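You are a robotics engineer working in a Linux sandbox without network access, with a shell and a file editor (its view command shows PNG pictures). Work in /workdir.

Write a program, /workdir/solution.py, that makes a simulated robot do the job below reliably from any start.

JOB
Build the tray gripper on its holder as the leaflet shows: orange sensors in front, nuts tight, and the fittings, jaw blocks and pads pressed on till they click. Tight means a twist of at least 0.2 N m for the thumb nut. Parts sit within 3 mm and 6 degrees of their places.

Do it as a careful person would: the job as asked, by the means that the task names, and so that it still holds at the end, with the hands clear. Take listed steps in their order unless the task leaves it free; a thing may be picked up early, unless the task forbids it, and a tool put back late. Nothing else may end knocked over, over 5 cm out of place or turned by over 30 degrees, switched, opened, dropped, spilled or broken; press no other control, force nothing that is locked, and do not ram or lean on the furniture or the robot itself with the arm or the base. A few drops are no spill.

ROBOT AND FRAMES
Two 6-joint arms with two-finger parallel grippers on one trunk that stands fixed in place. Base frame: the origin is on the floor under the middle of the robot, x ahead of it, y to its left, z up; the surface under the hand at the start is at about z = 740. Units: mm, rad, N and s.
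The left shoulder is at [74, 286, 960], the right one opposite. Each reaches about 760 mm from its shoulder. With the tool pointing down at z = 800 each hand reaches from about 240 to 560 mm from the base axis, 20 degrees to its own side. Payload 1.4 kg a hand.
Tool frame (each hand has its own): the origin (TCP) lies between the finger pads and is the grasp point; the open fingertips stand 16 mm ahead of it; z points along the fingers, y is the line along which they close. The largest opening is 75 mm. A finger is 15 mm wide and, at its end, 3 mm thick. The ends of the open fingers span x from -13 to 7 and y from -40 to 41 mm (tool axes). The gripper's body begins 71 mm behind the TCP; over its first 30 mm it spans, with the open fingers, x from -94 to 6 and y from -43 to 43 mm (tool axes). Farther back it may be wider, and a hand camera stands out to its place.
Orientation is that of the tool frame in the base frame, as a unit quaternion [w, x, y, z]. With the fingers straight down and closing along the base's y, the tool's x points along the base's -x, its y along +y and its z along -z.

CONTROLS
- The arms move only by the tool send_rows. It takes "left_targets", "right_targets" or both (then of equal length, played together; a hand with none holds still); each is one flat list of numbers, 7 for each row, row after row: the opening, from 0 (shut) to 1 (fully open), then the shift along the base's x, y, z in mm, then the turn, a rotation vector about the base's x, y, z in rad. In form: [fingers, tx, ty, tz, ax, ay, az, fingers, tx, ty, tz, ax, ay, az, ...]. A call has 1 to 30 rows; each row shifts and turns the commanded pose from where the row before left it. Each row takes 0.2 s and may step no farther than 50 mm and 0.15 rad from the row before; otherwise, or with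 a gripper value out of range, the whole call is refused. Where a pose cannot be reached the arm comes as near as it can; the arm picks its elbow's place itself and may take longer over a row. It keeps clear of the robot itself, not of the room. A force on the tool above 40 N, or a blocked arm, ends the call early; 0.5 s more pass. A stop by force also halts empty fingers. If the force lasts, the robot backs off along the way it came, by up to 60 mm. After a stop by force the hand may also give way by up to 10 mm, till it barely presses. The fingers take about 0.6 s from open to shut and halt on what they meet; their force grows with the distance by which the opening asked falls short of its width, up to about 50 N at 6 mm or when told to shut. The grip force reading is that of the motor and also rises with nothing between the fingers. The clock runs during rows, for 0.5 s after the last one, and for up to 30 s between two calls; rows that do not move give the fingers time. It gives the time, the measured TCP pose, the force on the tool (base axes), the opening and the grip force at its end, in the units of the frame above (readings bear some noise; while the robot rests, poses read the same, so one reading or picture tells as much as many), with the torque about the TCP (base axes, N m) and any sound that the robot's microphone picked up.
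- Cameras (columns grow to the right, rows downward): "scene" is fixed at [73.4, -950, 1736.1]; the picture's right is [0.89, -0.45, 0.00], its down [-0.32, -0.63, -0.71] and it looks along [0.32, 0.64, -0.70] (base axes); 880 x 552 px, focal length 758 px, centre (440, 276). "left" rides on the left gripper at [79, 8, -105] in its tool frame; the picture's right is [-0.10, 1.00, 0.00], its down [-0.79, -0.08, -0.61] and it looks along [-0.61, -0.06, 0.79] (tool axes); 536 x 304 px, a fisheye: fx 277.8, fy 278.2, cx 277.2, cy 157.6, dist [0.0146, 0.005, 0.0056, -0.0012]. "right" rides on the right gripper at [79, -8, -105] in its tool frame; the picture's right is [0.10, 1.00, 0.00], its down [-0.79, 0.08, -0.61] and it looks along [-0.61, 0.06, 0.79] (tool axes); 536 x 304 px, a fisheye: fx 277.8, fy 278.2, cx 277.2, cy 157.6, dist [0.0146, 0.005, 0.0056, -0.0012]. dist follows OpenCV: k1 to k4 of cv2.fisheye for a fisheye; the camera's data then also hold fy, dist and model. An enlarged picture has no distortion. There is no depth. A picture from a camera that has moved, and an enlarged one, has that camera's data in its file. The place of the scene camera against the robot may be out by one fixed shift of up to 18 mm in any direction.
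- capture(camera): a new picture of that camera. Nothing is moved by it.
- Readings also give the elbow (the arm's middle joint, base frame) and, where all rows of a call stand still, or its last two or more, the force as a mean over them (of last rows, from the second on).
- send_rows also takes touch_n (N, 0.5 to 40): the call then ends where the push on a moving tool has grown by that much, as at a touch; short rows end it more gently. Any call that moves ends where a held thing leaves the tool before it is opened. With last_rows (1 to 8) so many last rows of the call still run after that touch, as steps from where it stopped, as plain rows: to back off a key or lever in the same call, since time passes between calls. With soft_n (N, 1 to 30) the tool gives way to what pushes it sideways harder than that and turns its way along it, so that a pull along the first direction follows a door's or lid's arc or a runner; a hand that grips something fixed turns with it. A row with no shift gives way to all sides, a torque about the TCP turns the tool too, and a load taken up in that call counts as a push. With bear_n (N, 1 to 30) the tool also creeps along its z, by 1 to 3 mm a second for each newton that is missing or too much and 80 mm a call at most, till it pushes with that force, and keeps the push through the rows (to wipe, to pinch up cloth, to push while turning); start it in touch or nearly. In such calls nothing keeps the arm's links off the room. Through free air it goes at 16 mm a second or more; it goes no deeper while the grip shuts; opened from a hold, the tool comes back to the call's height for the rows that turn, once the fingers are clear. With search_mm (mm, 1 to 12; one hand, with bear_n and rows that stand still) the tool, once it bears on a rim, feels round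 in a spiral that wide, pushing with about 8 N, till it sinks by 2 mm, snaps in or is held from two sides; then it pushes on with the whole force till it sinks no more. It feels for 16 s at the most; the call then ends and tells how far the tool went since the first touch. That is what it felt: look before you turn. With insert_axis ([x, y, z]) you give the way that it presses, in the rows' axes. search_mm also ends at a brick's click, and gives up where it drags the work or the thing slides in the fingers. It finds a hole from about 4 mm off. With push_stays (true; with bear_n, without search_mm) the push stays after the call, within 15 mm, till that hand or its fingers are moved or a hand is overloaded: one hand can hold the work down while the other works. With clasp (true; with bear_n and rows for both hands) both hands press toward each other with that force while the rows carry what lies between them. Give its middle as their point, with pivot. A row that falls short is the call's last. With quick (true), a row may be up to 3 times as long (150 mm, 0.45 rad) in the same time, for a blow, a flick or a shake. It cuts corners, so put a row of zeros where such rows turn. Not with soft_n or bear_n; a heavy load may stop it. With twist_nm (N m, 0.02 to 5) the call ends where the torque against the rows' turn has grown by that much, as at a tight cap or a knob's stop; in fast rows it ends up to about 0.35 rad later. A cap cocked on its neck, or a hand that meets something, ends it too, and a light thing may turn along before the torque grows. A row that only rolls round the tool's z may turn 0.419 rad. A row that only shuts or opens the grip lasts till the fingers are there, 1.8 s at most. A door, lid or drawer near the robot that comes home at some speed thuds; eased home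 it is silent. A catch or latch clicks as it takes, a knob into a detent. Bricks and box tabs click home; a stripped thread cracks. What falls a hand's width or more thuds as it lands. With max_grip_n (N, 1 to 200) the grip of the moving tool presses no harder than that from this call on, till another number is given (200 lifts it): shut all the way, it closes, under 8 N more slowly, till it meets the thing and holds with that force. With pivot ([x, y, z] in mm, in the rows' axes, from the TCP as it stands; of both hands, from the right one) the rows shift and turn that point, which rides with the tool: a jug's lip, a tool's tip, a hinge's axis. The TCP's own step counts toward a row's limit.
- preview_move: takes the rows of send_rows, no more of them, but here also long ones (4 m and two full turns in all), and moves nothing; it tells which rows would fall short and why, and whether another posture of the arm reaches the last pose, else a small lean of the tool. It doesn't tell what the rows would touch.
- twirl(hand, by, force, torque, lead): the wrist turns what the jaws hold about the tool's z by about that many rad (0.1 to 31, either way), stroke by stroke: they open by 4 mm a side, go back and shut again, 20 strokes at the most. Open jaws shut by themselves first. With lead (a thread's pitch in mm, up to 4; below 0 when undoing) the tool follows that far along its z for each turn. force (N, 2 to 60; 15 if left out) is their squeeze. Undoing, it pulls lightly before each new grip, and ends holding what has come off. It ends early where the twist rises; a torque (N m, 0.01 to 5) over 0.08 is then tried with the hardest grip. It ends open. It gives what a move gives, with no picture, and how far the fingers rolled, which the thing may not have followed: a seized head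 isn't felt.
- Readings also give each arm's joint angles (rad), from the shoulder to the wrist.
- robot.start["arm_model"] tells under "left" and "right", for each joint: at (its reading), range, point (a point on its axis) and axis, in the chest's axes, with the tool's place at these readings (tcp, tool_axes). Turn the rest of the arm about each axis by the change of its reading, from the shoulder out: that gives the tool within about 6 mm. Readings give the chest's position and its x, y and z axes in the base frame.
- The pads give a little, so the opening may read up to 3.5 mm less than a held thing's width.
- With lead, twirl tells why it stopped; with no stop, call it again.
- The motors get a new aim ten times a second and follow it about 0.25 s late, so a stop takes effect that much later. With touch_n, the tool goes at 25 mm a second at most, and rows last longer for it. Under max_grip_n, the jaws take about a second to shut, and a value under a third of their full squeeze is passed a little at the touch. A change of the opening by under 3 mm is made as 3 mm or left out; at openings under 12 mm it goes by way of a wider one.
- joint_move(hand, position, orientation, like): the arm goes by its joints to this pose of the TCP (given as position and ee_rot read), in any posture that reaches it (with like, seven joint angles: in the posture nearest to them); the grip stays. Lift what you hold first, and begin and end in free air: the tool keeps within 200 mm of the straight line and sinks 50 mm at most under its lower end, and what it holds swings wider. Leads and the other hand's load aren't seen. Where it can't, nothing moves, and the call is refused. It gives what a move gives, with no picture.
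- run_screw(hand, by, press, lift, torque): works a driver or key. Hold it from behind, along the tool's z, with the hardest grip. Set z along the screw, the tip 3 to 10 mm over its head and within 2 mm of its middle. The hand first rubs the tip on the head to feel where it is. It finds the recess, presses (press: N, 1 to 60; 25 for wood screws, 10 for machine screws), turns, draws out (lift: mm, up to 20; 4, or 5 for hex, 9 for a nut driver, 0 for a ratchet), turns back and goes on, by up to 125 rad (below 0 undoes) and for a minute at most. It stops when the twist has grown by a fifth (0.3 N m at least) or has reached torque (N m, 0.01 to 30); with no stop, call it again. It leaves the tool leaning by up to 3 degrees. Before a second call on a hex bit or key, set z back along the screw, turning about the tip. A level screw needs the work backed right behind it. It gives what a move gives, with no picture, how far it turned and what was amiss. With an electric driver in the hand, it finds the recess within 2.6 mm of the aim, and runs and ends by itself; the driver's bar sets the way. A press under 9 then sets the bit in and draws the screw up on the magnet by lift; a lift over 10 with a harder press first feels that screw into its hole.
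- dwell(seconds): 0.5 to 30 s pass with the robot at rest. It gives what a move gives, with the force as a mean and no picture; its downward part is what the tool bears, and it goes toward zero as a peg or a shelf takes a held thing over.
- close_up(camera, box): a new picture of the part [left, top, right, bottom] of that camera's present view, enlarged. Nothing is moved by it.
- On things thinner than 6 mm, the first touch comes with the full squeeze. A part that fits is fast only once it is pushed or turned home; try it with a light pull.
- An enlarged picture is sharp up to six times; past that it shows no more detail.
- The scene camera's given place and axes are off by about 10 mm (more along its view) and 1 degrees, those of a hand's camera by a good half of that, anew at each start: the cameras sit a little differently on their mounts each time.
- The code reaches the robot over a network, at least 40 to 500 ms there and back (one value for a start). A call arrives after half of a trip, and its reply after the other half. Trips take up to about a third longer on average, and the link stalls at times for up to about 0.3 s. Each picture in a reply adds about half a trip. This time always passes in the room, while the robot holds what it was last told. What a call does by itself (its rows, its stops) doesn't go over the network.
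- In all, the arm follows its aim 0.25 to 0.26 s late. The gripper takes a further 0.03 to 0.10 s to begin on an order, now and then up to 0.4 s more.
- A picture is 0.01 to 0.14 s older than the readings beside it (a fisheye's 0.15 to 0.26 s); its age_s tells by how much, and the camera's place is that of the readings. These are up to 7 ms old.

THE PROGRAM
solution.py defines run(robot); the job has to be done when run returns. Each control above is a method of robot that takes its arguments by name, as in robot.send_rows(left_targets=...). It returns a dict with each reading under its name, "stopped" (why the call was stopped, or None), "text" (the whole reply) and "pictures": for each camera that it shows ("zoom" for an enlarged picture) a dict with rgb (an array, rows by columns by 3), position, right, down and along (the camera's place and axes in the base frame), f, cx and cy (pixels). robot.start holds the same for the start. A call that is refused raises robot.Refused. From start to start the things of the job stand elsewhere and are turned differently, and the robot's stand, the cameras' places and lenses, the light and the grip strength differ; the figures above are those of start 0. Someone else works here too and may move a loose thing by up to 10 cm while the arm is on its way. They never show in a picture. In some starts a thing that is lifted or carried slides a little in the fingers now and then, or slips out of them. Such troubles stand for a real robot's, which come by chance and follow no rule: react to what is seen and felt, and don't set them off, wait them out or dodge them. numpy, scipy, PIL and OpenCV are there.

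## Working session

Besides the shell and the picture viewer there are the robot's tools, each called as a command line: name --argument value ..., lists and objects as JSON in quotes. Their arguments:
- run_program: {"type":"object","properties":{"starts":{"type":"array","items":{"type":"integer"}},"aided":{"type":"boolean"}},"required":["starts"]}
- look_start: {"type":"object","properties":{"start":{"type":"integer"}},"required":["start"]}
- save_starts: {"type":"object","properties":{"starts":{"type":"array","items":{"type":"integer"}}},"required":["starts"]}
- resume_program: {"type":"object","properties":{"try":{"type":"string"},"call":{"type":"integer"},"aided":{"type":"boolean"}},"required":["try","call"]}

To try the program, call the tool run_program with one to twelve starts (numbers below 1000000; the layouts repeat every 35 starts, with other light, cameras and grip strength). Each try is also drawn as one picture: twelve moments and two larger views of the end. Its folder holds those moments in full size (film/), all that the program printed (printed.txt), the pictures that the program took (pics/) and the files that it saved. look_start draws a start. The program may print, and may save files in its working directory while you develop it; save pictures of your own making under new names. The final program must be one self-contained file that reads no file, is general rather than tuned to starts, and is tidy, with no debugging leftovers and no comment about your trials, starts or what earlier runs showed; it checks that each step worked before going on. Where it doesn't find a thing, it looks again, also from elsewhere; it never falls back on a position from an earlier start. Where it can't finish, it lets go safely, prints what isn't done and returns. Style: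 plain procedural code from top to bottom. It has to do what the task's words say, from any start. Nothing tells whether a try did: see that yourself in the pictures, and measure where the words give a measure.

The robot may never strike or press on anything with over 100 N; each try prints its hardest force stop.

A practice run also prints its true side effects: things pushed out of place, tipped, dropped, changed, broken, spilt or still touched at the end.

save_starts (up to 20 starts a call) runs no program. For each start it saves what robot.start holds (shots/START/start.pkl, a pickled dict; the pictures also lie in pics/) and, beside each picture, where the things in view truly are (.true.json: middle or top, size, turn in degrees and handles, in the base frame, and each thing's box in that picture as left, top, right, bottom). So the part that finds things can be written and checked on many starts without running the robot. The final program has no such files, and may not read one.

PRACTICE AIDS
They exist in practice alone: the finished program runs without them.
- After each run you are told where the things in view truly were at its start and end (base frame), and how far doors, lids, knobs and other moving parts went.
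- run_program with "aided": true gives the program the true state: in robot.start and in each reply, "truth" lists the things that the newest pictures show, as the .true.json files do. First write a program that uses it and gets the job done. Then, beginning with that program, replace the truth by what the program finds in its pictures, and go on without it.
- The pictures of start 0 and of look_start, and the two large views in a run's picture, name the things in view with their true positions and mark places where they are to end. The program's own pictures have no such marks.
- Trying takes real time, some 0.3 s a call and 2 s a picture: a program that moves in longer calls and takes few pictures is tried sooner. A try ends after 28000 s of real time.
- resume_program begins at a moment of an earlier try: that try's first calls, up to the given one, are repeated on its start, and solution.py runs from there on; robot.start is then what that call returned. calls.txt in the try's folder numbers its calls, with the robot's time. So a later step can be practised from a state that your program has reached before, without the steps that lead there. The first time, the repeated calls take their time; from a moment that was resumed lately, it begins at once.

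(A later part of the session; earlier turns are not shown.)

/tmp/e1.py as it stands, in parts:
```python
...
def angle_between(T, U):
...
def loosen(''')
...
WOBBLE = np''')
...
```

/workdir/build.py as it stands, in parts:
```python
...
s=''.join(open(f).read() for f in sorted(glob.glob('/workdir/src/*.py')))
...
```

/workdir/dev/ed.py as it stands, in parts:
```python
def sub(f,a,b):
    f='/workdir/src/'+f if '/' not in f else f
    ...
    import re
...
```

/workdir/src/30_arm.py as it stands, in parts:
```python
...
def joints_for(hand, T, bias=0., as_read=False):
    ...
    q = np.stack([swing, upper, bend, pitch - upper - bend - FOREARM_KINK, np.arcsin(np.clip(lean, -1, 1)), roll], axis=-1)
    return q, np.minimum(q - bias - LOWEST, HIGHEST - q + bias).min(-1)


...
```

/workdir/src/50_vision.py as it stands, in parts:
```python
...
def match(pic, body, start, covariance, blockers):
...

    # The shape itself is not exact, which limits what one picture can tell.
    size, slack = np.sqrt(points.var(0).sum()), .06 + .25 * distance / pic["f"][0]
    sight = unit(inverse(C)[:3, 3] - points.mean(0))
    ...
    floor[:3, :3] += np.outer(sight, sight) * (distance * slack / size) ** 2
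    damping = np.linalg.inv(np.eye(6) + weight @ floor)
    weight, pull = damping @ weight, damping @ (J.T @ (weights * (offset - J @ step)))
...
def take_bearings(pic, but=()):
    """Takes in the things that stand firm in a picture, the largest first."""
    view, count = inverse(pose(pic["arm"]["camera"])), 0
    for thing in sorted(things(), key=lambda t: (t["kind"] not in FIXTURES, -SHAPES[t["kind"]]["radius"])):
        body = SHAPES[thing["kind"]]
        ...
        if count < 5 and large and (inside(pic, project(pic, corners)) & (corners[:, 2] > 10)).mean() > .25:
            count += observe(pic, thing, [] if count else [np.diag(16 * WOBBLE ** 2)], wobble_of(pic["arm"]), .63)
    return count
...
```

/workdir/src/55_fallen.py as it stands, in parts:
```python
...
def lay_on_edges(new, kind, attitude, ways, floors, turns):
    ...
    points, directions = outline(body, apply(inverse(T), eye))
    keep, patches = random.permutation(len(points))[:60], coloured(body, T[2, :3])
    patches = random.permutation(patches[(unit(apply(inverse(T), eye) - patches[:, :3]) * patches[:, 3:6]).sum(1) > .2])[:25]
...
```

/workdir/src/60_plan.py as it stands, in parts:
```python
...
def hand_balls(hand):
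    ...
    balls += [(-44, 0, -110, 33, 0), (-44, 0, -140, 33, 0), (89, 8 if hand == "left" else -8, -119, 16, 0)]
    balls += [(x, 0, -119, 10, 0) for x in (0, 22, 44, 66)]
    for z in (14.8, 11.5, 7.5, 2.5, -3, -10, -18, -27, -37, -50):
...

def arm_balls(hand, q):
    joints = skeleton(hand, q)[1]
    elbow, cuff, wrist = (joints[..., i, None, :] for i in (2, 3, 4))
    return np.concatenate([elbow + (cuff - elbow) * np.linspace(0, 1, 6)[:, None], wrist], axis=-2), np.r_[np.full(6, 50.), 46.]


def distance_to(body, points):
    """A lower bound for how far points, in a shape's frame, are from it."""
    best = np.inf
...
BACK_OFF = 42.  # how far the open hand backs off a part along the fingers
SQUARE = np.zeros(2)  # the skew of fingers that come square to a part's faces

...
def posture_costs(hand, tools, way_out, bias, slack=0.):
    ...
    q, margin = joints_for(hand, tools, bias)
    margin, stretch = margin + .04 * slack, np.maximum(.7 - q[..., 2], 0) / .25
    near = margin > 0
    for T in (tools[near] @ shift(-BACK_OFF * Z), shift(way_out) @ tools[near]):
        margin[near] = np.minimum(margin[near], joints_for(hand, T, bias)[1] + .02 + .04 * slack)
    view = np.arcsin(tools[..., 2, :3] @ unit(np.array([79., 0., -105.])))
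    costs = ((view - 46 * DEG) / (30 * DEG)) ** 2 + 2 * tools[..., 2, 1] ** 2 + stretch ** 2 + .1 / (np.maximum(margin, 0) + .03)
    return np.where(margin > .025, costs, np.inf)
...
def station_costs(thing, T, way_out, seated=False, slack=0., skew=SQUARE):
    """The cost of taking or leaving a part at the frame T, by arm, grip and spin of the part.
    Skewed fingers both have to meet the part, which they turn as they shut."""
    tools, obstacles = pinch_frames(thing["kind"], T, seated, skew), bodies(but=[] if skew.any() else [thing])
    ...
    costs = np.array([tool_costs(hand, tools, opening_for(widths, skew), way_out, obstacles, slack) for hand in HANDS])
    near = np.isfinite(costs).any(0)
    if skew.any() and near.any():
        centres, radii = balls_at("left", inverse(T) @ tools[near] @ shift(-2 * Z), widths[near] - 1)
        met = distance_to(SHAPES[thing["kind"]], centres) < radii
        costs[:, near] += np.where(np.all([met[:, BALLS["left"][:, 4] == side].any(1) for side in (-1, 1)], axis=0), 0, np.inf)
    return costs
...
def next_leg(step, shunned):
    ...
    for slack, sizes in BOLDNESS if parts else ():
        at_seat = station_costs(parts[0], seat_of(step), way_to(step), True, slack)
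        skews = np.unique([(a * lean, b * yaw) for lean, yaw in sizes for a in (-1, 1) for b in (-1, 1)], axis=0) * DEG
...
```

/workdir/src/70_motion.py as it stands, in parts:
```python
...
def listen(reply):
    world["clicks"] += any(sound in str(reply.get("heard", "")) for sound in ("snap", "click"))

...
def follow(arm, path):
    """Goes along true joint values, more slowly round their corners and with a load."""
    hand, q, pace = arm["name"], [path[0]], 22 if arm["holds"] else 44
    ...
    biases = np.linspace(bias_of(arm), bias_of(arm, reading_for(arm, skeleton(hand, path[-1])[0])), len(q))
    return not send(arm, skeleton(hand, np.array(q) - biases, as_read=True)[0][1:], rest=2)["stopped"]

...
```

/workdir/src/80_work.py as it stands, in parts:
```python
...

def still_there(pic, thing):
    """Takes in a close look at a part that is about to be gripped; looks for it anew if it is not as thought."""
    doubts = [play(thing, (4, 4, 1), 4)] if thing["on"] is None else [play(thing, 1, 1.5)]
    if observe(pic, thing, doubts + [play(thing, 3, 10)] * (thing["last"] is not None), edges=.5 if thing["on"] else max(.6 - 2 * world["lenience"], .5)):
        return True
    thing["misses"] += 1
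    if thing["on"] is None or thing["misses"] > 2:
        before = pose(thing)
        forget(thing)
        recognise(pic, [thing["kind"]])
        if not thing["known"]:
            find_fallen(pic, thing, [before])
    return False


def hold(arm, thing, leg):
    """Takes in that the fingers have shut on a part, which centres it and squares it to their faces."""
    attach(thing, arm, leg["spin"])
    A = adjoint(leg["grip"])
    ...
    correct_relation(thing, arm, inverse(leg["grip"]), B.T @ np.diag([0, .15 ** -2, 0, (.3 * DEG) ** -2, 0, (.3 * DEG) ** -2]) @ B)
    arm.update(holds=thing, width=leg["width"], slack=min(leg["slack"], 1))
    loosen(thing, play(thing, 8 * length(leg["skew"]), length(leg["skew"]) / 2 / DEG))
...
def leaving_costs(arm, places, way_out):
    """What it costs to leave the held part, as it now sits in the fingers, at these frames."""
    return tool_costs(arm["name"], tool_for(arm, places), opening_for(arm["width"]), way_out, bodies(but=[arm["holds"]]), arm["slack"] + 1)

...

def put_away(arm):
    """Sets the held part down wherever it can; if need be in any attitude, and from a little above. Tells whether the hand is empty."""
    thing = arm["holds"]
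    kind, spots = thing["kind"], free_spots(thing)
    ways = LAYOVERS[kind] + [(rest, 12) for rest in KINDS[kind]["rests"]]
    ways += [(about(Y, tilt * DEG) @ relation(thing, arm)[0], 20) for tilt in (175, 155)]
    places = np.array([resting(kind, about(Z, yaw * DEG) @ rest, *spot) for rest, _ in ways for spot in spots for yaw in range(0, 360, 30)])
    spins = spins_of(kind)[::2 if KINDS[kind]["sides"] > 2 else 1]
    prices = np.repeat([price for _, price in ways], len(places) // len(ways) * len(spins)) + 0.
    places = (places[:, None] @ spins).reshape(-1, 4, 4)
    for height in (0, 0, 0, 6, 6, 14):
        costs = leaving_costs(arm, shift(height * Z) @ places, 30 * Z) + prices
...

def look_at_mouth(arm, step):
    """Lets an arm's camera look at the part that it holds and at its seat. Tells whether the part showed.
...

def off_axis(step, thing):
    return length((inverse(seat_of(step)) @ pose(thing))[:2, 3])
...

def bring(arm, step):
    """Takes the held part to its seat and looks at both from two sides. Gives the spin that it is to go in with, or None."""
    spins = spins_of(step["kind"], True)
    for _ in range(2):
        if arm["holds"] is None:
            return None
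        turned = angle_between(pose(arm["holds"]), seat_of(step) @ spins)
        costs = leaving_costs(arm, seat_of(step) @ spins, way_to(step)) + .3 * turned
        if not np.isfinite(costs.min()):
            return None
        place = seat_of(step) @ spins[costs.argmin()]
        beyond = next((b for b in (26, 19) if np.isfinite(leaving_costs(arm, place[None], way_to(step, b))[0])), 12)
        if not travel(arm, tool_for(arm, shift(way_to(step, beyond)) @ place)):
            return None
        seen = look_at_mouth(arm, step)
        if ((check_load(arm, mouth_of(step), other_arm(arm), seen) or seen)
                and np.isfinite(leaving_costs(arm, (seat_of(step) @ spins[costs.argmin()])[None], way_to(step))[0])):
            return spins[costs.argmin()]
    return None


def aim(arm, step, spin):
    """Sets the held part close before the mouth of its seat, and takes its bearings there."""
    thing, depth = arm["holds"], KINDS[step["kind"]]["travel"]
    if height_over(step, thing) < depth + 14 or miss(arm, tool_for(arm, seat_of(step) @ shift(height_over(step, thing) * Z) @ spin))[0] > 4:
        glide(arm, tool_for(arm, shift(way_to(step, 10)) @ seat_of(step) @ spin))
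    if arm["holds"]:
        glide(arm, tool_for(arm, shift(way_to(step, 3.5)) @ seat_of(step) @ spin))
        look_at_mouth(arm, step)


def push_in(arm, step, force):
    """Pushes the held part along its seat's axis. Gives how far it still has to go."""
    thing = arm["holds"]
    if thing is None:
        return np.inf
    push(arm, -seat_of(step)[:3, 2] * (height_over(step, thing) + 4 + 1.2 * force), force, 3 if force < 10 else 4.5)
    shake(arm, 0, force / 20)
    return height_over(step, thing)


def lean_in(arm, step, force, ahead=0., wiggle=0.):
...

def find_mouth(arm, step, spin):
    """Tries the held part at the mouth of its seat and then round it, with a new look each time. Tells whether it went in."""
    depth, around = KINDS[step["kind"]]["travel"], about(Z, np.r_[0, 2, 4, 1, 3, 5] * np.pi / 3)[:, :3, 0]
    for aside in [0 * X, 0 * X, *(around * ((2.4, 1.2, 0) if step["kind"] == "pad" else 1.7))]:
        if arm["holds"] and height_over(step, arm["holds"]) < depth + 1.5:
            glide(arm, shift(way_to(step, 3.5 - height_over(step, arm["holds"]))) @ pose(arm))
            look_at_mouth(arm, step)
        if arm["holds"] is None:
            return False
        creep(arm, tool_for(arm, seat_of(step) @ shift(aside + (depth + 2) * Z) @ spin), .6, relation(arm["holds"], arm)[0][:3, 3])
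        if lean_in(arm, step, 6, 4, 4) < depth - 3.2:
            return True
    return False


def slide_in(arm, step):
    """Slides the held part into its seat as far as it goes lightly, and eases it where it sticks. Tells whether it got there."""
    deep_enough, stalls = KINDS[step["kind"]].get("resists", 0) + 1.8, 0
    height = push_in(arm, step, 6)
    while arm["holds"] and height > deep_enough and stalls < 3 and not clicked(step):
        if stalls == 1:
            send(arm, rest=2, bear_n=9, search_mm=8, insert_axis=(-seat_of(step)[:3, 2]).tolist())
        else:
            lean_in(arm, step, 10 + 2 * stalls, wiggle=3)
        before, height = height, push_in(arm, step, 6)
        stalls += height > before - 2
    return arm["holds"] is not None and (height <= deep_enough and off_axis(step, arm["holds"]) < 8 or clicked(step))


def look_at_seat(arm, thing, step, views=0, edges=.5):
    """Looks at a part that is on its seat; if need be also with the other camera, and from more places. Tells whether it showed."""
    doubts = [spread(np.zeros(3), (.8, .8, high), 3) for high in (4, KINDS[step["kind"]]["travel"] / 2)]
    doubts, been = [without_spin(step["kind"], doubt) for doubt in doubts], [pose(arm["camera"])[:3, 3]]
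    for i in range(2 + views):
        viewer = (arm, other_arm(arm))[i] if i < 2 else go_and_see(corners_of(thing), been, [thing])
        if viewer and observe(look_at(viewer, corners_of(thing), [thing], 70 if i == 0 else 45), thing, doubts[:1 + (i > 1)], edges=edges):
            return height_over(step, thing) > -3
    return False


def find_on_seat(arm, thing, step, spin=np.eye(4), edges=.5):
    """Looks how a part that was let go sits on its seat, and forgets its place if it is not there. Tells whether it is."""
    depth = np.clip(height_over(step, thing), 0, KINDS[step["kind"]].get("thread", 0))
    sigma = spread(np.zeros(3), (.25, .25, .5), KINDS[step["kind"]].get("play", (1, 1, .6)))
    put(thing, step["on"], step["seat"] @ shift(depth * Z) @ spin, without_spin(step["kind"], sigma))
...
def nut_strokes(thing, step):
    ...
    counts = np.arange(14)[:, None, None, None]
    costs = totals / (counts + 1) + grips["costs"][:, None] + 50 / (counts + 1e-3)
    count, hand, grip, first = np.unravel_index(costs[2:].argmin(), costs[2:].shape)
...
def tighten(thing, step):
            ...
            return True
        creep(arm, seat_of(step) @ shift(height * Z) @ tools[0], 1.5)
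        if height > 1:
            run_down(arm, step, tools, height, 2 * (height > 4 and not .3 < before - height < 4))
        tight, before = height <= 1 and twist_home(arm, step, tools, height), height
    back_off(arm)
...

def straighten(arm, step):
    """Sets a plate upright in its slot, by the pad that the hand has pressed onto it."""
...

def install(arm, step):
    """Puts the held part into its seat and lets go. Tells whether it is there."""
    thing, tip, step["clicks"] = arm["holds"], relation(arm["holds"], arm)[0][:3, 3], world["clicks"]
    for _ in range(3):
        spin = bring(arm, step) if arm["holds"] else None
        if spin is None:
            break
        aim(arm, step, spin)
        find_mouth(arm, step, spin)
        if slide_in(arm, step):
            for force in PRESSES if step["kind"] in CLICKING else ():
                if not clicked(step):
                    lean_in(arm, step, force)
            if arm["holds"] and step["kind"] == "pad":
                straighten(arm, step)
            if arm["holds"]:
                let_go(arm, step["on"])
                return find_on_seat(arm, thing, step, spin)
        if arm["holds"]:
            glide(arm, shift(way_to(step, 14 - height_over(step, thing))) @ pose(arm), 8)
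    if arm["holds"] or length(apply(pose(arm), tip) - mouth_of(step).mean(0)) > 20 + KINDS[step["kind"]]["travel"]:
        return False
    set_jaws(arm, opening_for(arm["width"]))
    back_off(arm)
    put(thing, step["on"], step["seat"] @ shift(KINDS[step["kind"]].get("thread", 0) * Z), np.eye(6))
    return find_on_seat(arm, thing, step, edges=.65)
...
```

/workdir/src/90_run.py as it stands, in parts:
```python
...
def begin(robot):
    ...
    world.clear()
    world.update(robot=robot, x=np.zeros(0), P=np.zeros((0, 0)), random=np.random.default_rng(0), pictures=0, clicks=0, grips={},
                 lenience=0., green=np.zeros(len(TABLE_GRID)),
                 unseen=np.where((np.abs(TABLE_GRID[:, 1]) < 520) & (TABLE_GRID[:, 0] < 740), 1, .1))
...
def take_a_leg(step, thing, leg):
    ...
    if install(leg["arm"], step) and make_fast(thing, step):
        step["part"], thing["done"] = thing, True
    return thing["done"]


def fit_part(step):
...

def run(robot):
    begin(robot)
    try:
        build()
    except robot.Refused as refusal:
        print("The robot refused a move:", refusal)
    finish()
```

View /workdir/tmp/a.png

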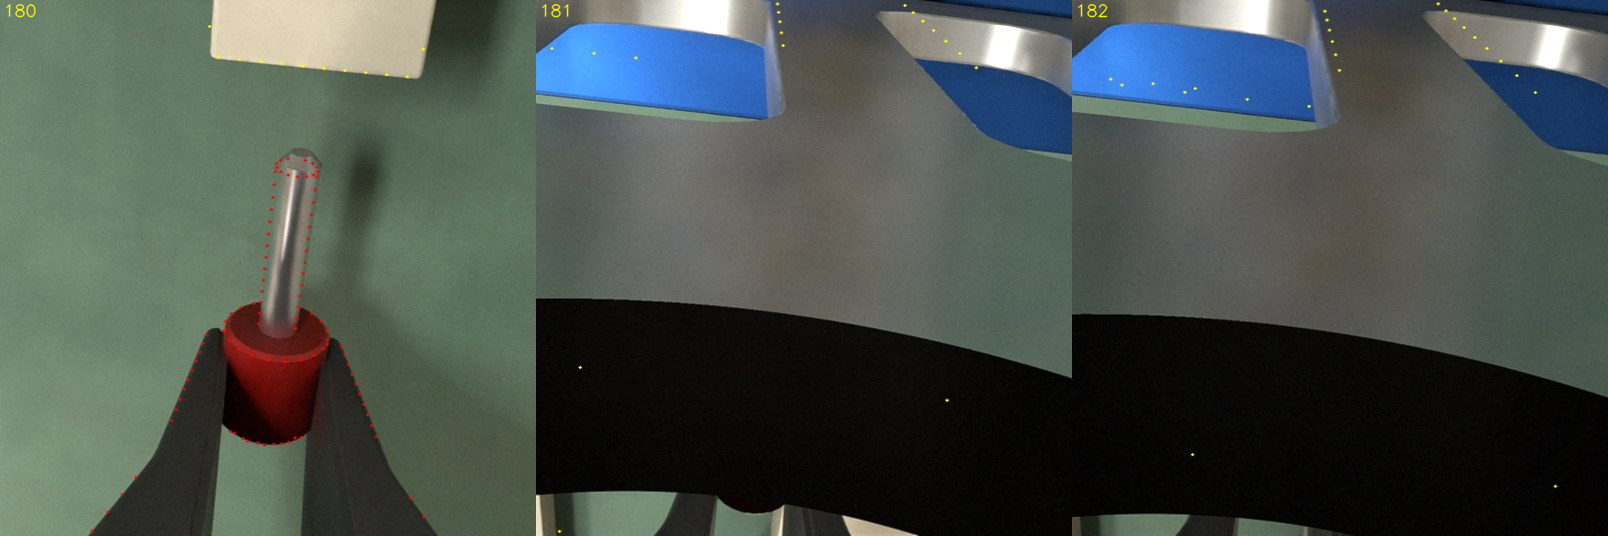

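```bash
cd /workdir/dev; cat > /tmp/p45.py <<'E'
from ed import *
# A wrist motor
sub('60_plan.py','''    balls += [(x, 0, -119, 10, 0) for x in (0, 22, 44, 66)]''','''    balls += [(x, 0, -119, 10, 0) for x in (0, 22, 44, 66)] + [(-80, 0, -106, 19, 0)]''')
func('60_plan.py','arm_balls','''
def arm_balls(hand, q):
    """The centres and radii of balls that fill the forearm, the wrist and the motor that stands out from it."""
    _, joints, axes = skeleton(hand, q)
    elbow, cuff, wrist = (joints[..., i, None, :] for i in (2, 3, 4))
    centres = [elbow + (cuff - elbow) * np.linspace(0, 1, 6)[:, None], wrist, wrist + 62 * axes[..., 4, None, :]]
    return np.concatenate(centres, axis=-2), np.r_[np.full(6, 50.), 46., 44.]
''')
# B stretch margin
sub('30_arm.py','''    return q, np.minimum(q - bias - LOWEST, HIGHEST - q + bias).min(-1)''','''    return q, np.minimum(np.minimum(q - bias - LOWEST, HIGHEST - q + bias).min(-1), (511 - np.hypot(r, h)) / 80)''')
sub('60_plan.py','''    margin, stretch = margin + .04 * slack, np.maximum(.7 - q[..., 2], 0) / .25
    near = margin > 0
    for T in (tools[near] @ shift(-BACK_OFF * Z), shift(way_out) @ tools[near]):
        margin[near] = np.minimum(margin[near], joints_for(hand, T, bias)[1] + .02 + .04 * slack)
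    view = np.arcsin(tools[..., 2, :3] @ unit(np.array([79., 0., -105.])))
''','''    margin, bend = margin + .04 * slack, q[..., 2]
    near = margin > 0
    for T in (tools[near] @ shift(-BACK_OFF * Z), shift(way_out) @ tools[near]):
        q, left = joints_for(hand, T, bias)
        margin[near], bend[near] = np.minimum(margin[near], left + .02 + .04 * slack), np.minimum(bend[near], q[..., 2] + .08)
    view, stretch = np.arcsin(tools[..., 2, :3] @ unit(EYE)), np.maximum(.75 - bend, 0) / .22
''')
sub('60_plan.py','''SQUARE = np.zeros(2)''','''EYE = np.array([79., 0., -105.])  # about where a camera is in the tool frame
SQUARE = np.zeros(2)''')
# J visibility
sub('60_plan.py','''    near = np.isfinite(costs).any(0)
    if skew.any() and near.any():''','''    near = np.isfinite(costs).any(0)
    if near.any():
        top = apply(T, SHAPES[thing["kind"]]["middle"] * [1, 1, 1.5])
        costs[:, near] += 5 * hidden(top + seated * way_out, apply(tools[near], EYE) + seated * way_out, bodies(but=[thing]))
    if skew.any() and near.any():''')
sub('60_plan.py','''    """The cost of taking or leaving a part at the frame T, by arm, grip and spin of the part.
    Skewed''','''    """The cost of taking or leaving a part at the frame T, by arm, grip and spin of the part. The camera should see it.
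    Skewed''')
sub('60_plan.py','''way_to(step), True, slack)''','''way_to(step), True, min(slack, 1))''')
# E follow
sub('70_motion.py','''    return not send(arm, skeleton(hand, np.array(q) - biases, as_read=True)[0][1:], rest=2)["stopped"]''',
'''    aims = skeleton(hand, np.array(q) - biases, as_read=True)[0][1:]
    reply = send(arm, aims, rest=2)
    short, at_limit = length(aims[-1][:3, 3] - arm["read"][:3, 3]), joints_for(hand, arm["read"], as_read=True)[1] < .04
    if not reply["stopped"] and (short > (6 if at_limit else 12) or "leant on" in reply["text"]):
        send(arm, [arm["read"]], start=aims[-1])
        return False
    return not reply["stopped"]''')
sub('70_motion.py','''    """Goes along true joint values, more slowly round their corners and with a load."""''','''    """Goes along true joint values, more slowly round their corners and with a load. Tells whether it got through;
    where the arm is held back, its aim is taken back too."""''')
sub('70_motion.py','''    world["clicks"] += any(sound in str(reply.get("heard", "")) for sound in ("snap", "click"))''','''    heard = str(reply.get("heard", ""))
    world["clicks"] += "snap" in heard or "click" in heard
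    world["thuds"] += "thud" in heard''')
# I edge-on plate
sub('50_vision.py','''    # The shape itself is not exact, which limits what one picture can tell.
''','''    # The shape itself is not exact, which limits what one picture can tell. A plate seen edge-on tells only its plane.
''')
sub('50_vision.py','''    damping = np.linalg''','''    if body is SHAPES["plate"] and abs(sight[1]) < .25:
        floor += spread(points.mean(0), (8, 0, 8), (0, 5, 3))
    damping = np.linalg''')
sub('50_vision.py','''            count += observe(pic, thing, [] if count else [np.diag(16 * WOBBLE ** 2)], wobble_of(pic["arm"]), .63)''',
'''            doubts = [] if count or thing["kind"] == "plate" else [np.diag(16 * WOBBLE ** 2)]
            count += observe(pic, thing, doubts, wobble_of(pic["arm"]), .63)''')
sub('50_vision.py','''key=lambda t: (t["kind"] not in FIXTURES, -SHAPES''','''key=lambda t: (t["kind"] not in FIXTURES, t["kind"] == "plate", -SHAPES''')
sub('50_vision.py','''    """Takes in the things that stand firm in a picture, the largest first."""''','''    """Takes in the things that stand about in a picture, the firmest and largest first."""''')
# K
sub('55_fallen.py','''    keep, patches = random.permutation(len(points))[:60]''','''    if len(points) < 4:
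        return -np.inf, T
    keep, patches = random.permutation(len(points))[:60]''')
func('80_work.py','still_there','''
def still_there(pic, thing):
    """Takes in a close look at a part that is about to be gripped; looks for it anew if it is in view and not as thought."""
    doubts = [play(thing, (4, 4, 1), 4) if thing["on"] is None else play(thing, 1, 1.5)]
    doubts += [play(thing, 3, 10)] * (thing["last"] is not None)
    if observe(pic, thing, doubts, edges=.5 if thing["on"] else max(.6 - 2 * world["lenience"], .5)):
        return True
    if len(in_view(pic, SHAPES[thing["kind"]], relation(thing, pic["arm"]["camera"])[0], bodies(but=[thing]))[0]) < 20:
        return True
    thing["misses"] += 1
    if thing["on"] is None or thing["misses"] > 2:
        before = pose(thing)
        forget(thing)
        recognise(pic, [thing["kind"]])
        if not thing["known"]:
            find_fallen(pic, thing, [before])
    return False
''')
# M
sub('80_work.py''' if 0 else '80_work.py',''', width=leg["width"], slack=min(leg["slack"], 1))''',''', width=leg["width"])''')
sub('80_work.py','''bodies(but=[arm["holds"]]), arm["slack"] + 1)''','''bodies(but=[arm["holds"]]), 1.7)''')
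# F
func('80_work.py','look_at_mouth','''
def allow_for_lean(step):
    """A plate is loose in its slot, so it may have tilted since it was last seen."""
    if step["under"] == "plate":
        loosen(step["on"], spread(np.zeros(3), 0, (1.2, 0, 0)))


def look_at_mouth(arm, step):
    """Lets both cameras look at the part that an arm holds and at its seat. Tells whether the part showed."""
    points = mouth_of(step)
    if step["under"] == "plate":
        points = np.vstack([points, apply(seat_of(step), [[-32, 0, -35], [32, 0, -35]])])
    allow_for_lean(step)
    seen = check_load(arm, points, arm)
    return check_load(arm, points, other_arm(arm), seen and SHAPES[step["kind"]]["radius"] < 35) or seen
''')
func('80_work.py','off_axis','''
def in_line(step, thing, within=5.):
    """Whether a part is on its seat's axis, to within so many mm and degrees."""
    T = inverse(seat_of(step)) @ pose(thing)
    return length(T[:2, 3]) < within and T[2, 2] > np.cos(1.3 * within * DEG)
''')
func('80_work.py','bring','''
def bring(arm, step):
    """Takes the held part before its seat and looks at both. Gives the spin that it is to go in with, or None."""
    spins = spins_of(step["kind"], True)
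    for _ in range(2):
        if arm["holds"] is None:
            return None
        turned = angle_between(pose(arm["holds"]), seat_of(step) @ spins)
        costs = leaving_costs(arm, seat_of(step) @ spins, way_to(step)) + .3 * turned
        if not np.isfinite(costs.min()):
            return None
        spin = spins[costs.argmin()]
        heights = (44, 37, 26, 19)[2 * (step["kind"] != "plate"):]
        beyond = next((b for b in heights if can_leave(arm, step, spin, b)), 12)
        if not travel(arm, tool_for(arm, shift(way_to(step, beyond)) @ seat_of(step) @ spin)):
            return None
        if look_at_mouth(arm, step) and can_leave(arm, step, spin):
            return spin
    return None
''')
sub('80_work.py','''def bring(arm, step):''','''def can_leave(arm, step, spin, beyond=12.):
    """Whether the hand has room to put the part in as it now holds it, from that far before the seat."""
    return arm["holds"] is not None and np.isfinite(leaving_costs(arm, (seat_of(step) @ spin)[None], way_to(step, beyond))[0])


def bring(arm, step):''')
func('80_work.py','aim','''
def aim(arm, step, spin):
    """Sets the held part close before the mouth of its seat, and takes its bearings there. Tells whether it got there."""
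    thing, depth = arm["holds"], KINDS[step["kind"]]["travel"]
    for _ in range(3):
        height = height_over(step, thing)
        if height < depth + 1.5:
            glide(arm, shift(way_to(step, 3.5 - height)) @ pose(arm))
        else:
            if not in_line(step, thing, 2.5):
                glide(arm, tool_for(arm, seat_of(step) @ shift(max(height + 2, depth + 6) * Z) @ spin))
            if arm["holds"]:
                glide(arm, tool_for(arm, shift(way_to(step, 3.5)) @ seat_of(step) @ spin), touch_n=8)
        look_at_mouth(arm, step)
        if not can_leave(arm, step, spin):
            return False
        if height_over(step, thing) < depth + 8 and in_line(step, thing):
            return True
    return False
''')
func('80_work.py','find_mouth','''
def find_mouth(arm, step, spin):
    """Tries the held part at the mouth of its seat and then round it, with a new look each time, till it goes in.
    Tells whether it is in the mouth or on its rim."""
    depth, around = KINDS[step["kind"]]["travel"], about(Z, (np.arange(3) + world["random"].random()) * 2 * np.pi / 3)[:, :3, 0]
    for aside in [0 * X, 0 * X, *(around * ((2.4, 1.2, 0) if step["kind"] == "pad" else 1.7))]:
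        if arm["holds"] is None or not aim(arm, step, spin):
            return False
        creep(arm, tool_for(arm, seat_of(step) @ shift(aside + (depth + 2) * Z) @ spin), .6, relation(arm["holds"], arm)[0][:3, 3])
        sunk = depth - lean_in(arm, step, 6, 4, 4)
        if sunk > 3.2 or sunk > 1.2 and depth - lean_in(arm, step, 6, 2, 3) > 3.8:
            break
    return arm["holds"] is not None
''')
func('80_work.py','slide_in','''
def slide_in(arm, step):
    """Slides the held part into its seat as far as it goes lightly, and eases it where it sticks. Tells whether it got there."""
    thing, deep_enough, stalls = arm["holds"], KINDS[step["kind"]].get("resists", 0) + 1.8, 0
    height = push_in(arm, step, 6)
    while arm["holds"] and height > deep_enough and stalls < 3 and in_line(step, thing, 7) and not clicked(step):
        if stalls == 1:
            send(arm, rest=2, bear_n=9, search_mm=8, insert_axis=(-seat_of(step)[:3, 2]).tolist())
        else:
            lean_in(arm, step, 10 + 2 * stalls, wiggle=3)
        before, height = height, push_in(arm, step, 6)
        if height > max(before - 2, deep_enough):
            look_at_mouth(arm, step)
            height, stalls = height_over(step, thing), stalls + 1
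    return arm["holds"] is not None and (height <= deep_enough and in_line(step, thing, 7) or clicked(step))
''')
func('80_work.py','look_at_seat','''
def look_at_seat(arm, thing, step, views=0, edges=.5):
    """Looks at a part that is on its seat. With views, it uses both cameras, and if need be so many more places.
    Tells whether the part showed."""
    doubts = [spread(np.zeros(3), (.8, .8, high), 3) for high in (4, KINDS[step["kind"]]["travel"] / 2)]
    doubts, been, seen = [without_spin(step["kind"], doubt) for doubt in doubts], [pose(arm["camera"])[:3, 3]], False
    allow_for_lean(step)
    for i in range(2 + views):
        if viewer := (arm, other_arm(arm))[i] if i < 2 else go_and_see(corners_of(thing), been, [thing]):
            pic = look_at(viewer, corners_of(thing), [thing], 45 if viewer["parked"] or i else 70)
            seen |= observe(pic, thing, doubts[:1 + (i > 1)], edges=edges)
        if seen and (i or not views):
            break
    return seen and height_over(step, thing) > -3
''')
func('80_work.py','straighten','''
def straighten(pad, step):
    """Pinches a pad that is on its plate, where it should be, till the plate stands upright in its slot."""
    arm, grip = step["grip"]
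    for _ in range(3):
        upright, opening = pose(things("holder")[0]) @ step["place"], opening_for(arm["width"]) + 6
        if abs((inverse(upright) @ pose(pad))[1, 3]) < 1.4 or not travel(arm, upright @ grip @ shift(-BACK_OFF * Z), opening):
            return
        if not glide(arm, upright @ grip @ shift(-2 * Z), touch_n=8)["stopped"]:
            observe(look_at(arm, corners_of(pad), [pad]), pad)
            look_at(other_arm(arm), np.vstack([corners_of(pad), corners_of(step["on"])]))
            aside = (inverse(pose(things("holder")[0]) @ step["place"]) @ pose(pad))[1, 3]
            creep(arm, shift(-aside * upright[:3, 1]) @ pose(pad) @ grip, .4)
            set_jaws(arm, 0)
            set_jaws(arm, opening)
        back_off(arm)
        look_at_seat(arm, pad, step, 1)
''')
func('80_work.py','install','''
def install(arm, step):
    """Puts the held part into its seat and lets go. Tells whether it is there."""
    thing, tip, step["clicks"] = arm["holds"], relation(arm["holds"], arm)[0][:3, 3], world["clicks"]
    for _ in range(3):
        spin = bring(arm, step)
        if spin is None:
            break
        step["grip"] = arm, spin @ inverse(relation(thing, arm)[0])
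        if find_mouth(arm, step, spin) and slide_in(arm, step):
            for force in PRESSES if step["kind"] in CLICKING else ():
                if not clicked(step):
                    lean_in(arm, step, force)
            if arm["holds"]:
                let_go(arm, step["on"])
                return find_on_seat(arm, thing, step, spin)
        if arm["holds"]:
            glide(arm, shift(way_to(step, max(14 - height_over(step, thing), 5 - KINDS[step["kind"]]["travel"]))) @ pose(arm), 8)
    if arm["holds"] or length(apply(pose(arm), tip) - mouth_of(step).mean(0)) > 20 + KINDS[step["kind"]]["travel"]:
        return False
    set_jaws(arm, opening_for(arm["width"]))
    back_off(arm)
    put(thing, step["on"], step["seat"] @ shift(KINDS[step["kind"]].get("thread", 0) * Z), np.eye(6))
    return find_on_seat(arm, thing, step, edges=.65)
''')
sub('80_work.py','''        creep(arm, seat_of(step) @ shift(height * Z) @ tools[0], 1.5)
''','''        creep(arm, seat_of(step) @ shift(height * Z) @ tools[0], 1.5)
        if miss(arm, seat_of(step) @ shift(height * Z) @ tools[0])[0] > 4:
            break
''')
sub('80_work.py','''+ 50 / (counts + 1e-3)''','''+ 35 / (counts + 1e-3)''')
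# L
sub('80_work.py','''def put_away(arm):
    """Sets the held part down wherever it can; if need be in any attitude, and from a little above. Tells whether the hand is empty."""
    thing = arm["holds"]
''','''def put_away(arm):
    """Sets the held part down wherever it can; if need be in any attitude, and from a little above. A plate goes back
    into its stand if it can. Tells whether the hand is empty."""
    thing = arm["holds"]
    for stand in things("stand") * (thing["kind"] == "plate"):
        for _, slot in KIT["stand"]:
            if arm["holds"] and all(t is thing or length((pose(t) - pose(stand) @ slot)[:3, 3]) > 20 for t in things("plate")):
                install(arm, {"kind": "plate", "under": "stand", "on": stand, "seat": slot})
    if arm["holds"] is None:
        return True
''')
# H
sub('90_run.py','''pictures=0, clicks=0, grips={},
                 lenience=0.,''','''pictures=0, clicks=0, thuds=0,
                 grips={}, lenience=0.,''')
sub('90_run.py','''        step["part"], thing["done"] = thing, True
''','''        step["part"], thing["done"] = thing, True
        if step["kind"] == "pad" and thing["known"]:
            straighten(thing, step)
''')
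func('90_run.py','build','''
def review():
    """Looks whether the parts that sit loosely are still home. The step of one that is not has to be done again."""
    for step in world["steps"]:
        thing, arm = step["part"], world["left" if step["place"][1, 3] > 0 else "right"]
        if thing and step["kind"] in ("buffer", "sensor", "pin"):
            if not arm["parked"]:
                travel(arm, None)
            if not (look_at_seat(arm, thing, step, 3) and make_fast(thing, step)):
                forget(thing)
                step["part"], thing["done"] = None, False


def build():
    """Goes through the leaflet's steps for as long as they succeed. Reviews the work after a thud, and at the end."""
    survey()
    for _ in range(len(STEPS) + 6 if len(things("holder", *KIT)) > len(KIT) else 0):
        step, thuds = next((s for s in world["steps"] if s["part"] is None), None), world["thuds"]
        if step is None:
            return
        below = [s for s in world["steps"] if s["kind"] == step["under"]]
        under = min(below, key=lambda s: length(s["place"][:3, 3] - step["place"][:3, 3]), default=None)
        step["on"] = under["part"] if under else things("holder")[0]
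        step["seat"] = inverse(under["place"]) @ step["place"] if under else step["place"]
        if not fit_part(step):
            return
        if world["thuds"] > thuds or all(s["part"] for s in world["steps"]):
            review()
''')
func('90_run.py','finish','''
def empty_hands():
    for hand in HANDS:
        if world[hand]["holds"]:
            put_away(world[hand])


def finish():
    """Puts down whatever is still held, takes the hands clear and says what is not done."""
    empty_hands()
    for arm in (world[hand] for hand in HANDS):
        if not arm["parked"] and not travel(arm, None):
            back_off(arm)
    undone = [step["kind"] for step in world["steps"] if step["part"] is None]
    print("Not in place: " + ", ".join(undone) if undone else "The tray gripper is built.")
''')
func('90_run.py','run','''
def run(robot):
    begin(robot)
    for _ in range(3):
        try:
            empty_hands()
            build()
            break
        except (robot.Refused, ValueError, RuntimeError) as trouble:
            print("Interrupted:", trouble)
    finish()
''')
E
PYTHONPATH=. python3 /tmp/p45.py && cd .. && python3 build.py && cat build.py && cat dev/tl.py dev/e1.py dev/e3.py
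```

```text
2618 lines
import glob,sys
s=''.join(open(f).read() for f in sorted(glob.glob('/workdir/src/*.py')))
open('/workdir/dev/sol.py','w').write(s)
if 'final' in sys.argv: open('/workdir/solution.py','w').write(s.rstrip()+'\n')
for a in sys.argv[1:]:
    if a.endswith('.py'): s+='\n'+open(a).read()
if any(a.endswith('.py') for a in sys.argv[1:]): open('/workdir/solution.py','w').write(s)
print(len(s.splitlines()),'lines')
# planner on the true layouts: python3 tl.py "[starts]" seed [path] [all]; seed>0: loose parts keep their places but get random yaws and are shifted up to 60 mm
from tp import *
import tp,json
NAMES={'adapter plate':'adapter','gripper head':'head','dowel pin':'dowel','finger plate':'plate','lock pin':'pin','tray sensor':'sensor','rubber buffer':'buffer','thumb nut':'nut','air fitting':'fitting','jaw block':'jaw','finger pad':'pad'}
def truth(s):
    T={}
    for c in('scene','left','right'):
        for t in json.load(open(f'/workdir/shots/{s}/pics/000_{c}.true.json'))['things']: T[(NAMES[t['name']],tuple(t['centre']))]=t
    return T
def layout(s,seed):
    w=pickle.load(open('/workdir/surv/3.pkl','rb'));world.clear();world.update(w,grips={},lenience=0.,steps=[]);T=truth(s);rnd=np.random.default_rng(seed*100+s)
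    fixup()
    for h in HANDS: world['x'][world[h]['at']]=ARM_MEAN[6:];world['x'][world[h]['mount']]=ARM_MEAN[:6]
    first=np.array(min(c for k,c in T if k=='sensor'));H=things('holder')[0];move=shift(np.r_[first[:2]+(130,304),TABLE])@inverse(pose(H))
    for t in world['things']:
        t.setdefault('last',None);t.setdefault('misses',0)
        if t['kind'] in FIXTURES: put(t,None,resting(t['kind'],move@pose(t),*(move@pose(t))[:2,3]),np.eye(6)*1e-6)
        elif t['on'] is None: t['known']=False
    world['green']=1.*(TABLE_GRID[:,0]>pose(H)[0,3]-225)
    for (k,c),d in T.items():
        t=next((t for t in world['things'] if t['kind']==k and not t['known']),None)
        if t is None: continue
        R=about(Z,(d['yaw']+90)*DEG)@(about(X,np.pi/2) if d['tilt']>60 else np.eye(4))
        if k=='jaw' or k=='pad': R=about(Z,np.pi*0)@R
        put(t,None,resting(k,R,*c[:2]),np.eye(6)*1e-6)
    for t in world['things']:
        if t['kind'] in FIXTURES or t['on'] is not None or (seed==0 and t['known']): continue
        k=t['kind'];U0=pose(t) if t['known'] else pose(things(k)[0]);m=apply(U0,SHAPES[k]['middle']);far=60 if t['known'] else 130
        for _ in range(300):
            a=rnd.uniform(0,6.3);p=m+rnd.uniform(0,far)*np.r_[np.cos(a),np.sin(a),0];U=resting(k,about(Z,rnd.uniform(0,6.3))@U0,*p[:2])
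            pts=apply(U,np.vstack([SHAPES[k]['edges'][:,:3],SHAPES[k]['patches'][:,:3]]))
            if pose(H)[0,3]-200<p[0]<725 and min(length((p-BASE[h])[:2]) for h in HANDS)<665 and min(distance_to(b,apply(inverse(F),pts)).min() for b,F in bodies([t]))>20: put(t,None,U,np.eye(6)*1e-6);break
    for h in HANDS: world[h]['read']=skeleton(h,PARKED[h])[0]
tp.layout=layout
if __name__=='__main__':
    if sys.argv[1]=='far':
        for s in range(20):
            o=[]
            for (k,c),d in truth(s).items():
                r=min((length((np.array(c)-BASE[h])[:2]),h) for h in HANDS);v=(np.array(c)-BASE[r[1]])[:2]
                if r[0]>570 and k not in('plate','pin'): o.append(f"{k} r{r[0]:.0f} a{(d['yaw']+(90 if k in('jaw','pad') else 0)-np.degrees(np.arctan2(v[1],v[0]))+90)%180-90:.0f}{' side' if d['tilt']>60 else ''}")
            print(s,len(truth(s)),np.array(min(c for k,c in truth(s) if k=='sensor'))[:2]+(130,304),o)
    else:
        for s in eval(sys.argv[1]): go(s,int(sys.argv[2]))
SKIP=('dowel','nut','fitting','buffer')
def main():
    world['steps']=[s for s in world['steps'] if s['kind'] not in SKIP]
    build()
_fp=fit_part
def fit_part(step):
    D['tries']=0
    return _fp(step)
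_tk=take
def take(*a):
    D['tries']+=1
    if D['tries']>5: raise Exception('too many tries')
    return _tk(*a)
# drop test: every part is let fall once on its way
RND=np.random.default_rng(int(time.time()*1000)%100000)
DROP=globals().get('DROP',KINDS)
def _via(r,name,k):
    if name=='send_rows' and D.get('drop') is not None:
        key=[a for a in k if 'targets' in a][0];arm=world[key.split('_')[0]];rows=np.reshape(k[key],(-1,7)).copy()
        if arm['holds']:
            way=np.cumsum(length(rows[:,1:4]))
            if way[-1]<D['drop']: D['drop']-=way[-1]
            else:
                i=int(np.argmax(way>=D['drop']));D['drop']=None;rows=rows[:i+3];rows[i+1 if i+1<len(rows) else i:,0]=min((arm['width']+5)/75,1)
                r.send_rows(**{key:rows.ravel().tolist()});D['calls']+=1
                out=r.send_rows(**{key:[0.]*7});out['stopped']='DROPPED';return out
    return getattr(r,name)(**k)
D['via']=_via
_hold=hold
def hold(arm,thing,leg):
    _hold(arm,thing,leg)
    if D.pop('arm',None):
        far=length(leg['target'][:3,3]-pose(thing)[:3,3])+30
        while (d:=RND.exponential(170)+10)>far: pass
        D['drop']=d;L('WILL DROP after',round(d),'of',round(far))
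_seek=seek
def seek(kinds,views): _seek(kinds,min(views,globals().get('VIEWS',4)))
_tk=take
def take(*a):
    D['tries']+=1
    if D['tries']>globals().get('TRIES',7): raise StopIteration
    return _tk(*a)
def tighten(thing,step): return True
_fp=fit_part
def fit_part(step):
    k=step['kind'];D.update(arm=k in DROP,drop=None,kind=k,extra=0,tries=0)
    try: ok=_fp(step)
    except StopIteration: ok=False
    D['kind']=None
    for h in HANDS:
        if world[h]['holds']: put_away(world[h])
    if not ok:
        bad=[t for t in world['things'] if t['kind']==k and not t['done']];bad=min(bad,key=lambda t:(t['known'],-t.get('seen',0)))
        bad['done']=True
        if not bad['known']: world['things']=[t for t in world['things'] if t is not bad]
    print(k,'ok' if ok else 'FAILED');return ok
def main():
    survey()
    for step in world['steps']:
        below=[s for s in world['steps'] if s['kind']==step['under']]
        under=min(below,key=lambda s:length(s['place'][:3,3]-step['place'][:3,3]),default=None)
        if step['kind'] in globals().get('SKIP',()) or under and under['part'] is None: continue
        step['on']=under['part'] if under else things('holder')[0];step['seat']=inverse(under['place'])@step['place'] if under else step['place']
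        if not fit_part(step) and step['kind'] in('adapter','head'): break
    finish()
```

```bash
cd /workdir/dev; cat > /tmp/p46.py <<'E'
from ed import *
sub('80_work.py','''    for stand in things("stand") * (thing["kind"] == "plate"):
        for _, slot in KIT["stand"]:
            if arm["holds"] and all(t is thing or length((pose(t) - pose(stand) @ slot)[:3, 3]) > 20 for t in things("plate")):
                install(arm, {"kind": "plate", "under": "stand", "on": stand, "seat": slot})
''','''    for _, slot in KIT["stand"] if thing["kind"] == "plate" else ():
        step = {"kind": "plate", "under": "stand", "on": things("stand")[0], "seat": slot}
        if arm["holds"] and all(t is thing or length((pose(t) - seat_of(step))[:3, 3]) > 20 for t in things("plate")):
            install(arm, step)
''')
sub('90_run.py','''thing["known"]:
            straighten''','''thing["known"] and "grip" in step:
            straighten''')
E
PYTHONPATH=. python3 /tmp/p46.py && cd .. && python3 build.py dev/hook.py && cd dev && cat tp.py | head -50; (time OMP_NUM_THREADS=1 python3 tl.py "range(0,10)" 0 path > /tmp/tl_a.txt 2>&1) 2>&1 | grep real & (OMP_NUM_THREADS=1 python3 tl.py "range(10,20)" 0 path > /tmp/tl_b.txt 2>&1); wait; cat /tmp/tl_a.txt /tmp/tl_b.txt | cut -c1-260 | head -70
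```

```text
2732 lines
# offline test of the planner: python3 tp.py "[surveyed starts]" seed [path] ; seed>0 moves loose things at random
import sys
from off import *
def layout(s,seed):
    w=pickle.load(open(f'/workdir/surv/{s}.pkl','rb'));world.clear();world.update(w,grips={},odds=np.ones(len(TABLE_GRID)));fixup();rnd=np.random.default_rng(seed*100+s);world.update(lenience=0.,green=1.*(TABLE_GRID[:,0]>pose(things('holder')[0])[0,3]-225))
    for t in world['things']:
        t.setdefault('last',None);t.setdefault('misses',0)
        if t['kind'] in FIXTURES or t['on'] is not None or (seed==0 and t['known']): continue
        k=t['kind'];T=pose(t) if t['known'] else pose(things(k)[0]);m=apply(T,SHAPES[k]['middle'])
        for _ in range(200):
            a=rnd.uniform(0,6.3);p=m+rnd.uniform(30,100)*np.r_[np.cos(a),np.sin(a),0];U=resting(k,about(Z,rnd.uniform(0,6.3))@T,*p[:2])
            pts=apply(U,np.vstack([SHAPES[k]['edges'][:,:3],SHAPES[k]['patches'][:,:3]]))
            if 230<p[0]<700 and min(length((p-BASE[h])[:2]) for h in HANDS)<660 and min(distance_to(b,apply(inverse(F),pts)).min() for b,F in bodies([t]))>20: put(t,None,U,np.eye(6)*1e-6);break
    for h in HANDS: world[h]['read']=skeleton(h,PARKED[h])[0]
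def tdesc(T): return f"t{np.degrees(np.arccos(np.clip(-T[2,2],-1,1)))*(1 if T[2,0]<=0.01 else -1):.0f}s{np.degrees(np.arcsin(np.clip(abs(T[2,1]),0,1))):.0f}"
def go(s,seed):
    layout(s,seed);t0=time.time();H=things('holder')[0];out=[];legs=0
    for kind,seat,_ in STEPS:
        step={'kind':kind,'on':H,'seat':seat};goal=seat_of(step);txt='';odd=False
        for n in range(8):
            t1=time.time();c=next_leg(step,0)
            if c is None:
                import tq
                t=[t for t in things(kind) if not t['done']][0];odd=True;r=tq.nudge_test(t)
                if r: txt+=r;continue
                txt+=f' NONE {desc(pose(t))}';break
            t,p=c;legs+=1;arm=p['arm'];A=pose(t)@p['spin']@p['grip'];B=p['target']@p['grip']
            txt+=f" {arm['name'][0]}[{p['cost']:.0f} w{p['width']:.0f} {tdesc(A)}>{tdesc(B)}"+(f" sl{p['slack']} sk{p['skew'][0]/DEG:.0f},{p['skew'][1]/DEG:.0f} {time.time()-t1:.0f}s" if p['slack'] else '')+']';odd|=p['slack']>0 or n>1
            if 'path' in sys.argv:
                t1=time.time()
                if find_path(arm,A@shift(-BACK_OFF*Z),opening_for(p['width'],p['skew'])) is None: txt+='NOPATH1';odd=True
                arm['read']=reading_for(arm,shift(way_out_of(t))@A);put(t,arm,inverse(p['grip']),np.eye(6)*1e-6);arm['holds']=t
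                if find_path(arm,shift(way_to(step) if p['final'] else 30*Z)@B,p['width']) is None: txt+='NOPATH2';odd=True
                arm['holds']=None;arm['read']=reading_for(arm,B@shift(-BACK_OFF*Z));put(t,None,p['target'],np.eye(6)*1e-6)
                if find_path(arm,pose(arm)*0+skeleton(arm['name'],PARKED[arm['name']])[0],opening_for(p['width'])) is None: txt+='NOPATH3';odd=True
                arm['read']=skeleton(arm['name'],PARKED[arm['name']])[0]
                if time.time()-t1>6: txt+=f'slow{time.time()-t1:.0f}';odd=True
            put(t,None,p['target'],np.eye(6)*1e-6)
            if p['final']: break
        put(t,H,seat,np.eye(6)*1e-6);t['done']=True
        if odd or 'all' in sys.argv: out.append(kind+txt)
    print(s,seed,pose(H)[:2,3].round(),f'{time.time()-t0:.0f}s legs {legs}:',' | '.join(out),flush=True)
if __name__=='__main__':
    for s in eval(sys.argv[1]): go(s,int(sys.argv[2]))
real	2m26.612s
0 0 [431. -50.] 11s legs 22: pad r[4 w16 t29s12>t27s0 sl0.5 sk-12,0 1s]
1 0 [481. 100.] 22s legs 22: jaw l[20 w32 t-29s12>t63s0 sl0.5 sk12,0 2s] l[4 w24 t-54s0>t36s0] | buffer NONE [564. -17. 740.] yaw-4.0 tilt0.0
2 0 [481.   0.] 16s legs 19: adapter r[5 w52 t36s0>t36s0 sl0.5 sk0,15 1s] | buffer NONE [ 546. -128.  740.] yaw-83.0 tilt0.0
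3 0 [431.  50.] 16s legs 22: jaw l[20 w32 t38s12>t-54s0 sl0.5 sk-12,0 3s] l[6 w24 t-45s0>t45s0]
4 0 [431. -50.] 14s legs 22: pad r[7 w16 t27s0>t27s0 sl2 sk0,0 0s]
5 0 [531. 100.] 13s legs 23: pad r[12 w16 t-23s12>t-18s0 sl1 sk-12,-15 2s] l[3 w16 t27s0>t27s0]
6 0 [481. 100.] 16s legs 23: 
7 0 [431.   0.] 11s legs 20: 
8 0 [431. -50.] 12s legs 22: pad r[11 w16 t36s0>t36s0 sl1 sk0,0 0s]
9 0 [431.   0.] 14s legs 21: pad r[4 w16 t38s12>t36s0 sl0.5 sk12,0 1s]
10 0 [431.   0.] 13s legs 21: 
11 0 [481.  50.] 18s legs 22: jaw l[5 w24 t39s12>t36s0 sl1 sk12,-15 1s] | pad r[12 w16 t39s12>t36s0 sl1 sk12,-15 2s] l[2 w16 t18s0>t18s0]
12 0 [431.   0.] 16s legs 22: pad r[4 w16 t38s12>t36s0 sl0.5 sk-12,0 0s]
13 0 [431.   0.] 15s legs 23: 
14 0 [531. -50.] 13s legs 22: jaw l[18 w32 t39s12>t-54s0 sl1 sk-12,15 2s] r[5 w24 t-45s0>t45s0] | buffer r[7 w16 t45s0>t45s0 sl1 sk0,0 0s]
15 0 [431.   0.] 14s legs 23: 
16 0 [481.  50.] 18s legs 24: jaw r[28 w32 t36s0>t-54s0] r[15 w24 t63s0>t-27s0] r[3 w24 t27s0>t27s0] | jaw l[28 w32 t54s0>t-36s0 sl1 sk0,0 1s] l[9 w24 t-18s0>t72s0] | pad r[17 w16 t48s12>t45s0 sl1 sk12,-15 1s] l[2 w16 t18s0>t18s0]
17 0 [481.  50.] 14s legs 20: pad r[8 w16 t55s12>t54s0 sl0.5 sk12,0 2s]
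18 0 [431. 150.] 15s legs 23: jaw l[21 w32 t-29s12>t63s0 sl0.5 sk12,0 3s] l[4 w24 t-54s0>t36s0]
19 0 [531. 150.] 20s legs 23: adapter NUDGE(l t43s20 [-37.  90.]->[-32.  40.   0.] pred[-34.  83.   0.] -46.0 tilt0.0>-74.4 tilt0.0 5s) l[12 w52 t36s0>t36s0] l[2 w52 t0s0>t0s0] | jaw l[4 w24 t36s0>t36s0 sl0.5 sk0,-15 0s] | pad r[16 w16 t39s12>t36s0 sl1 sk-12,1
```

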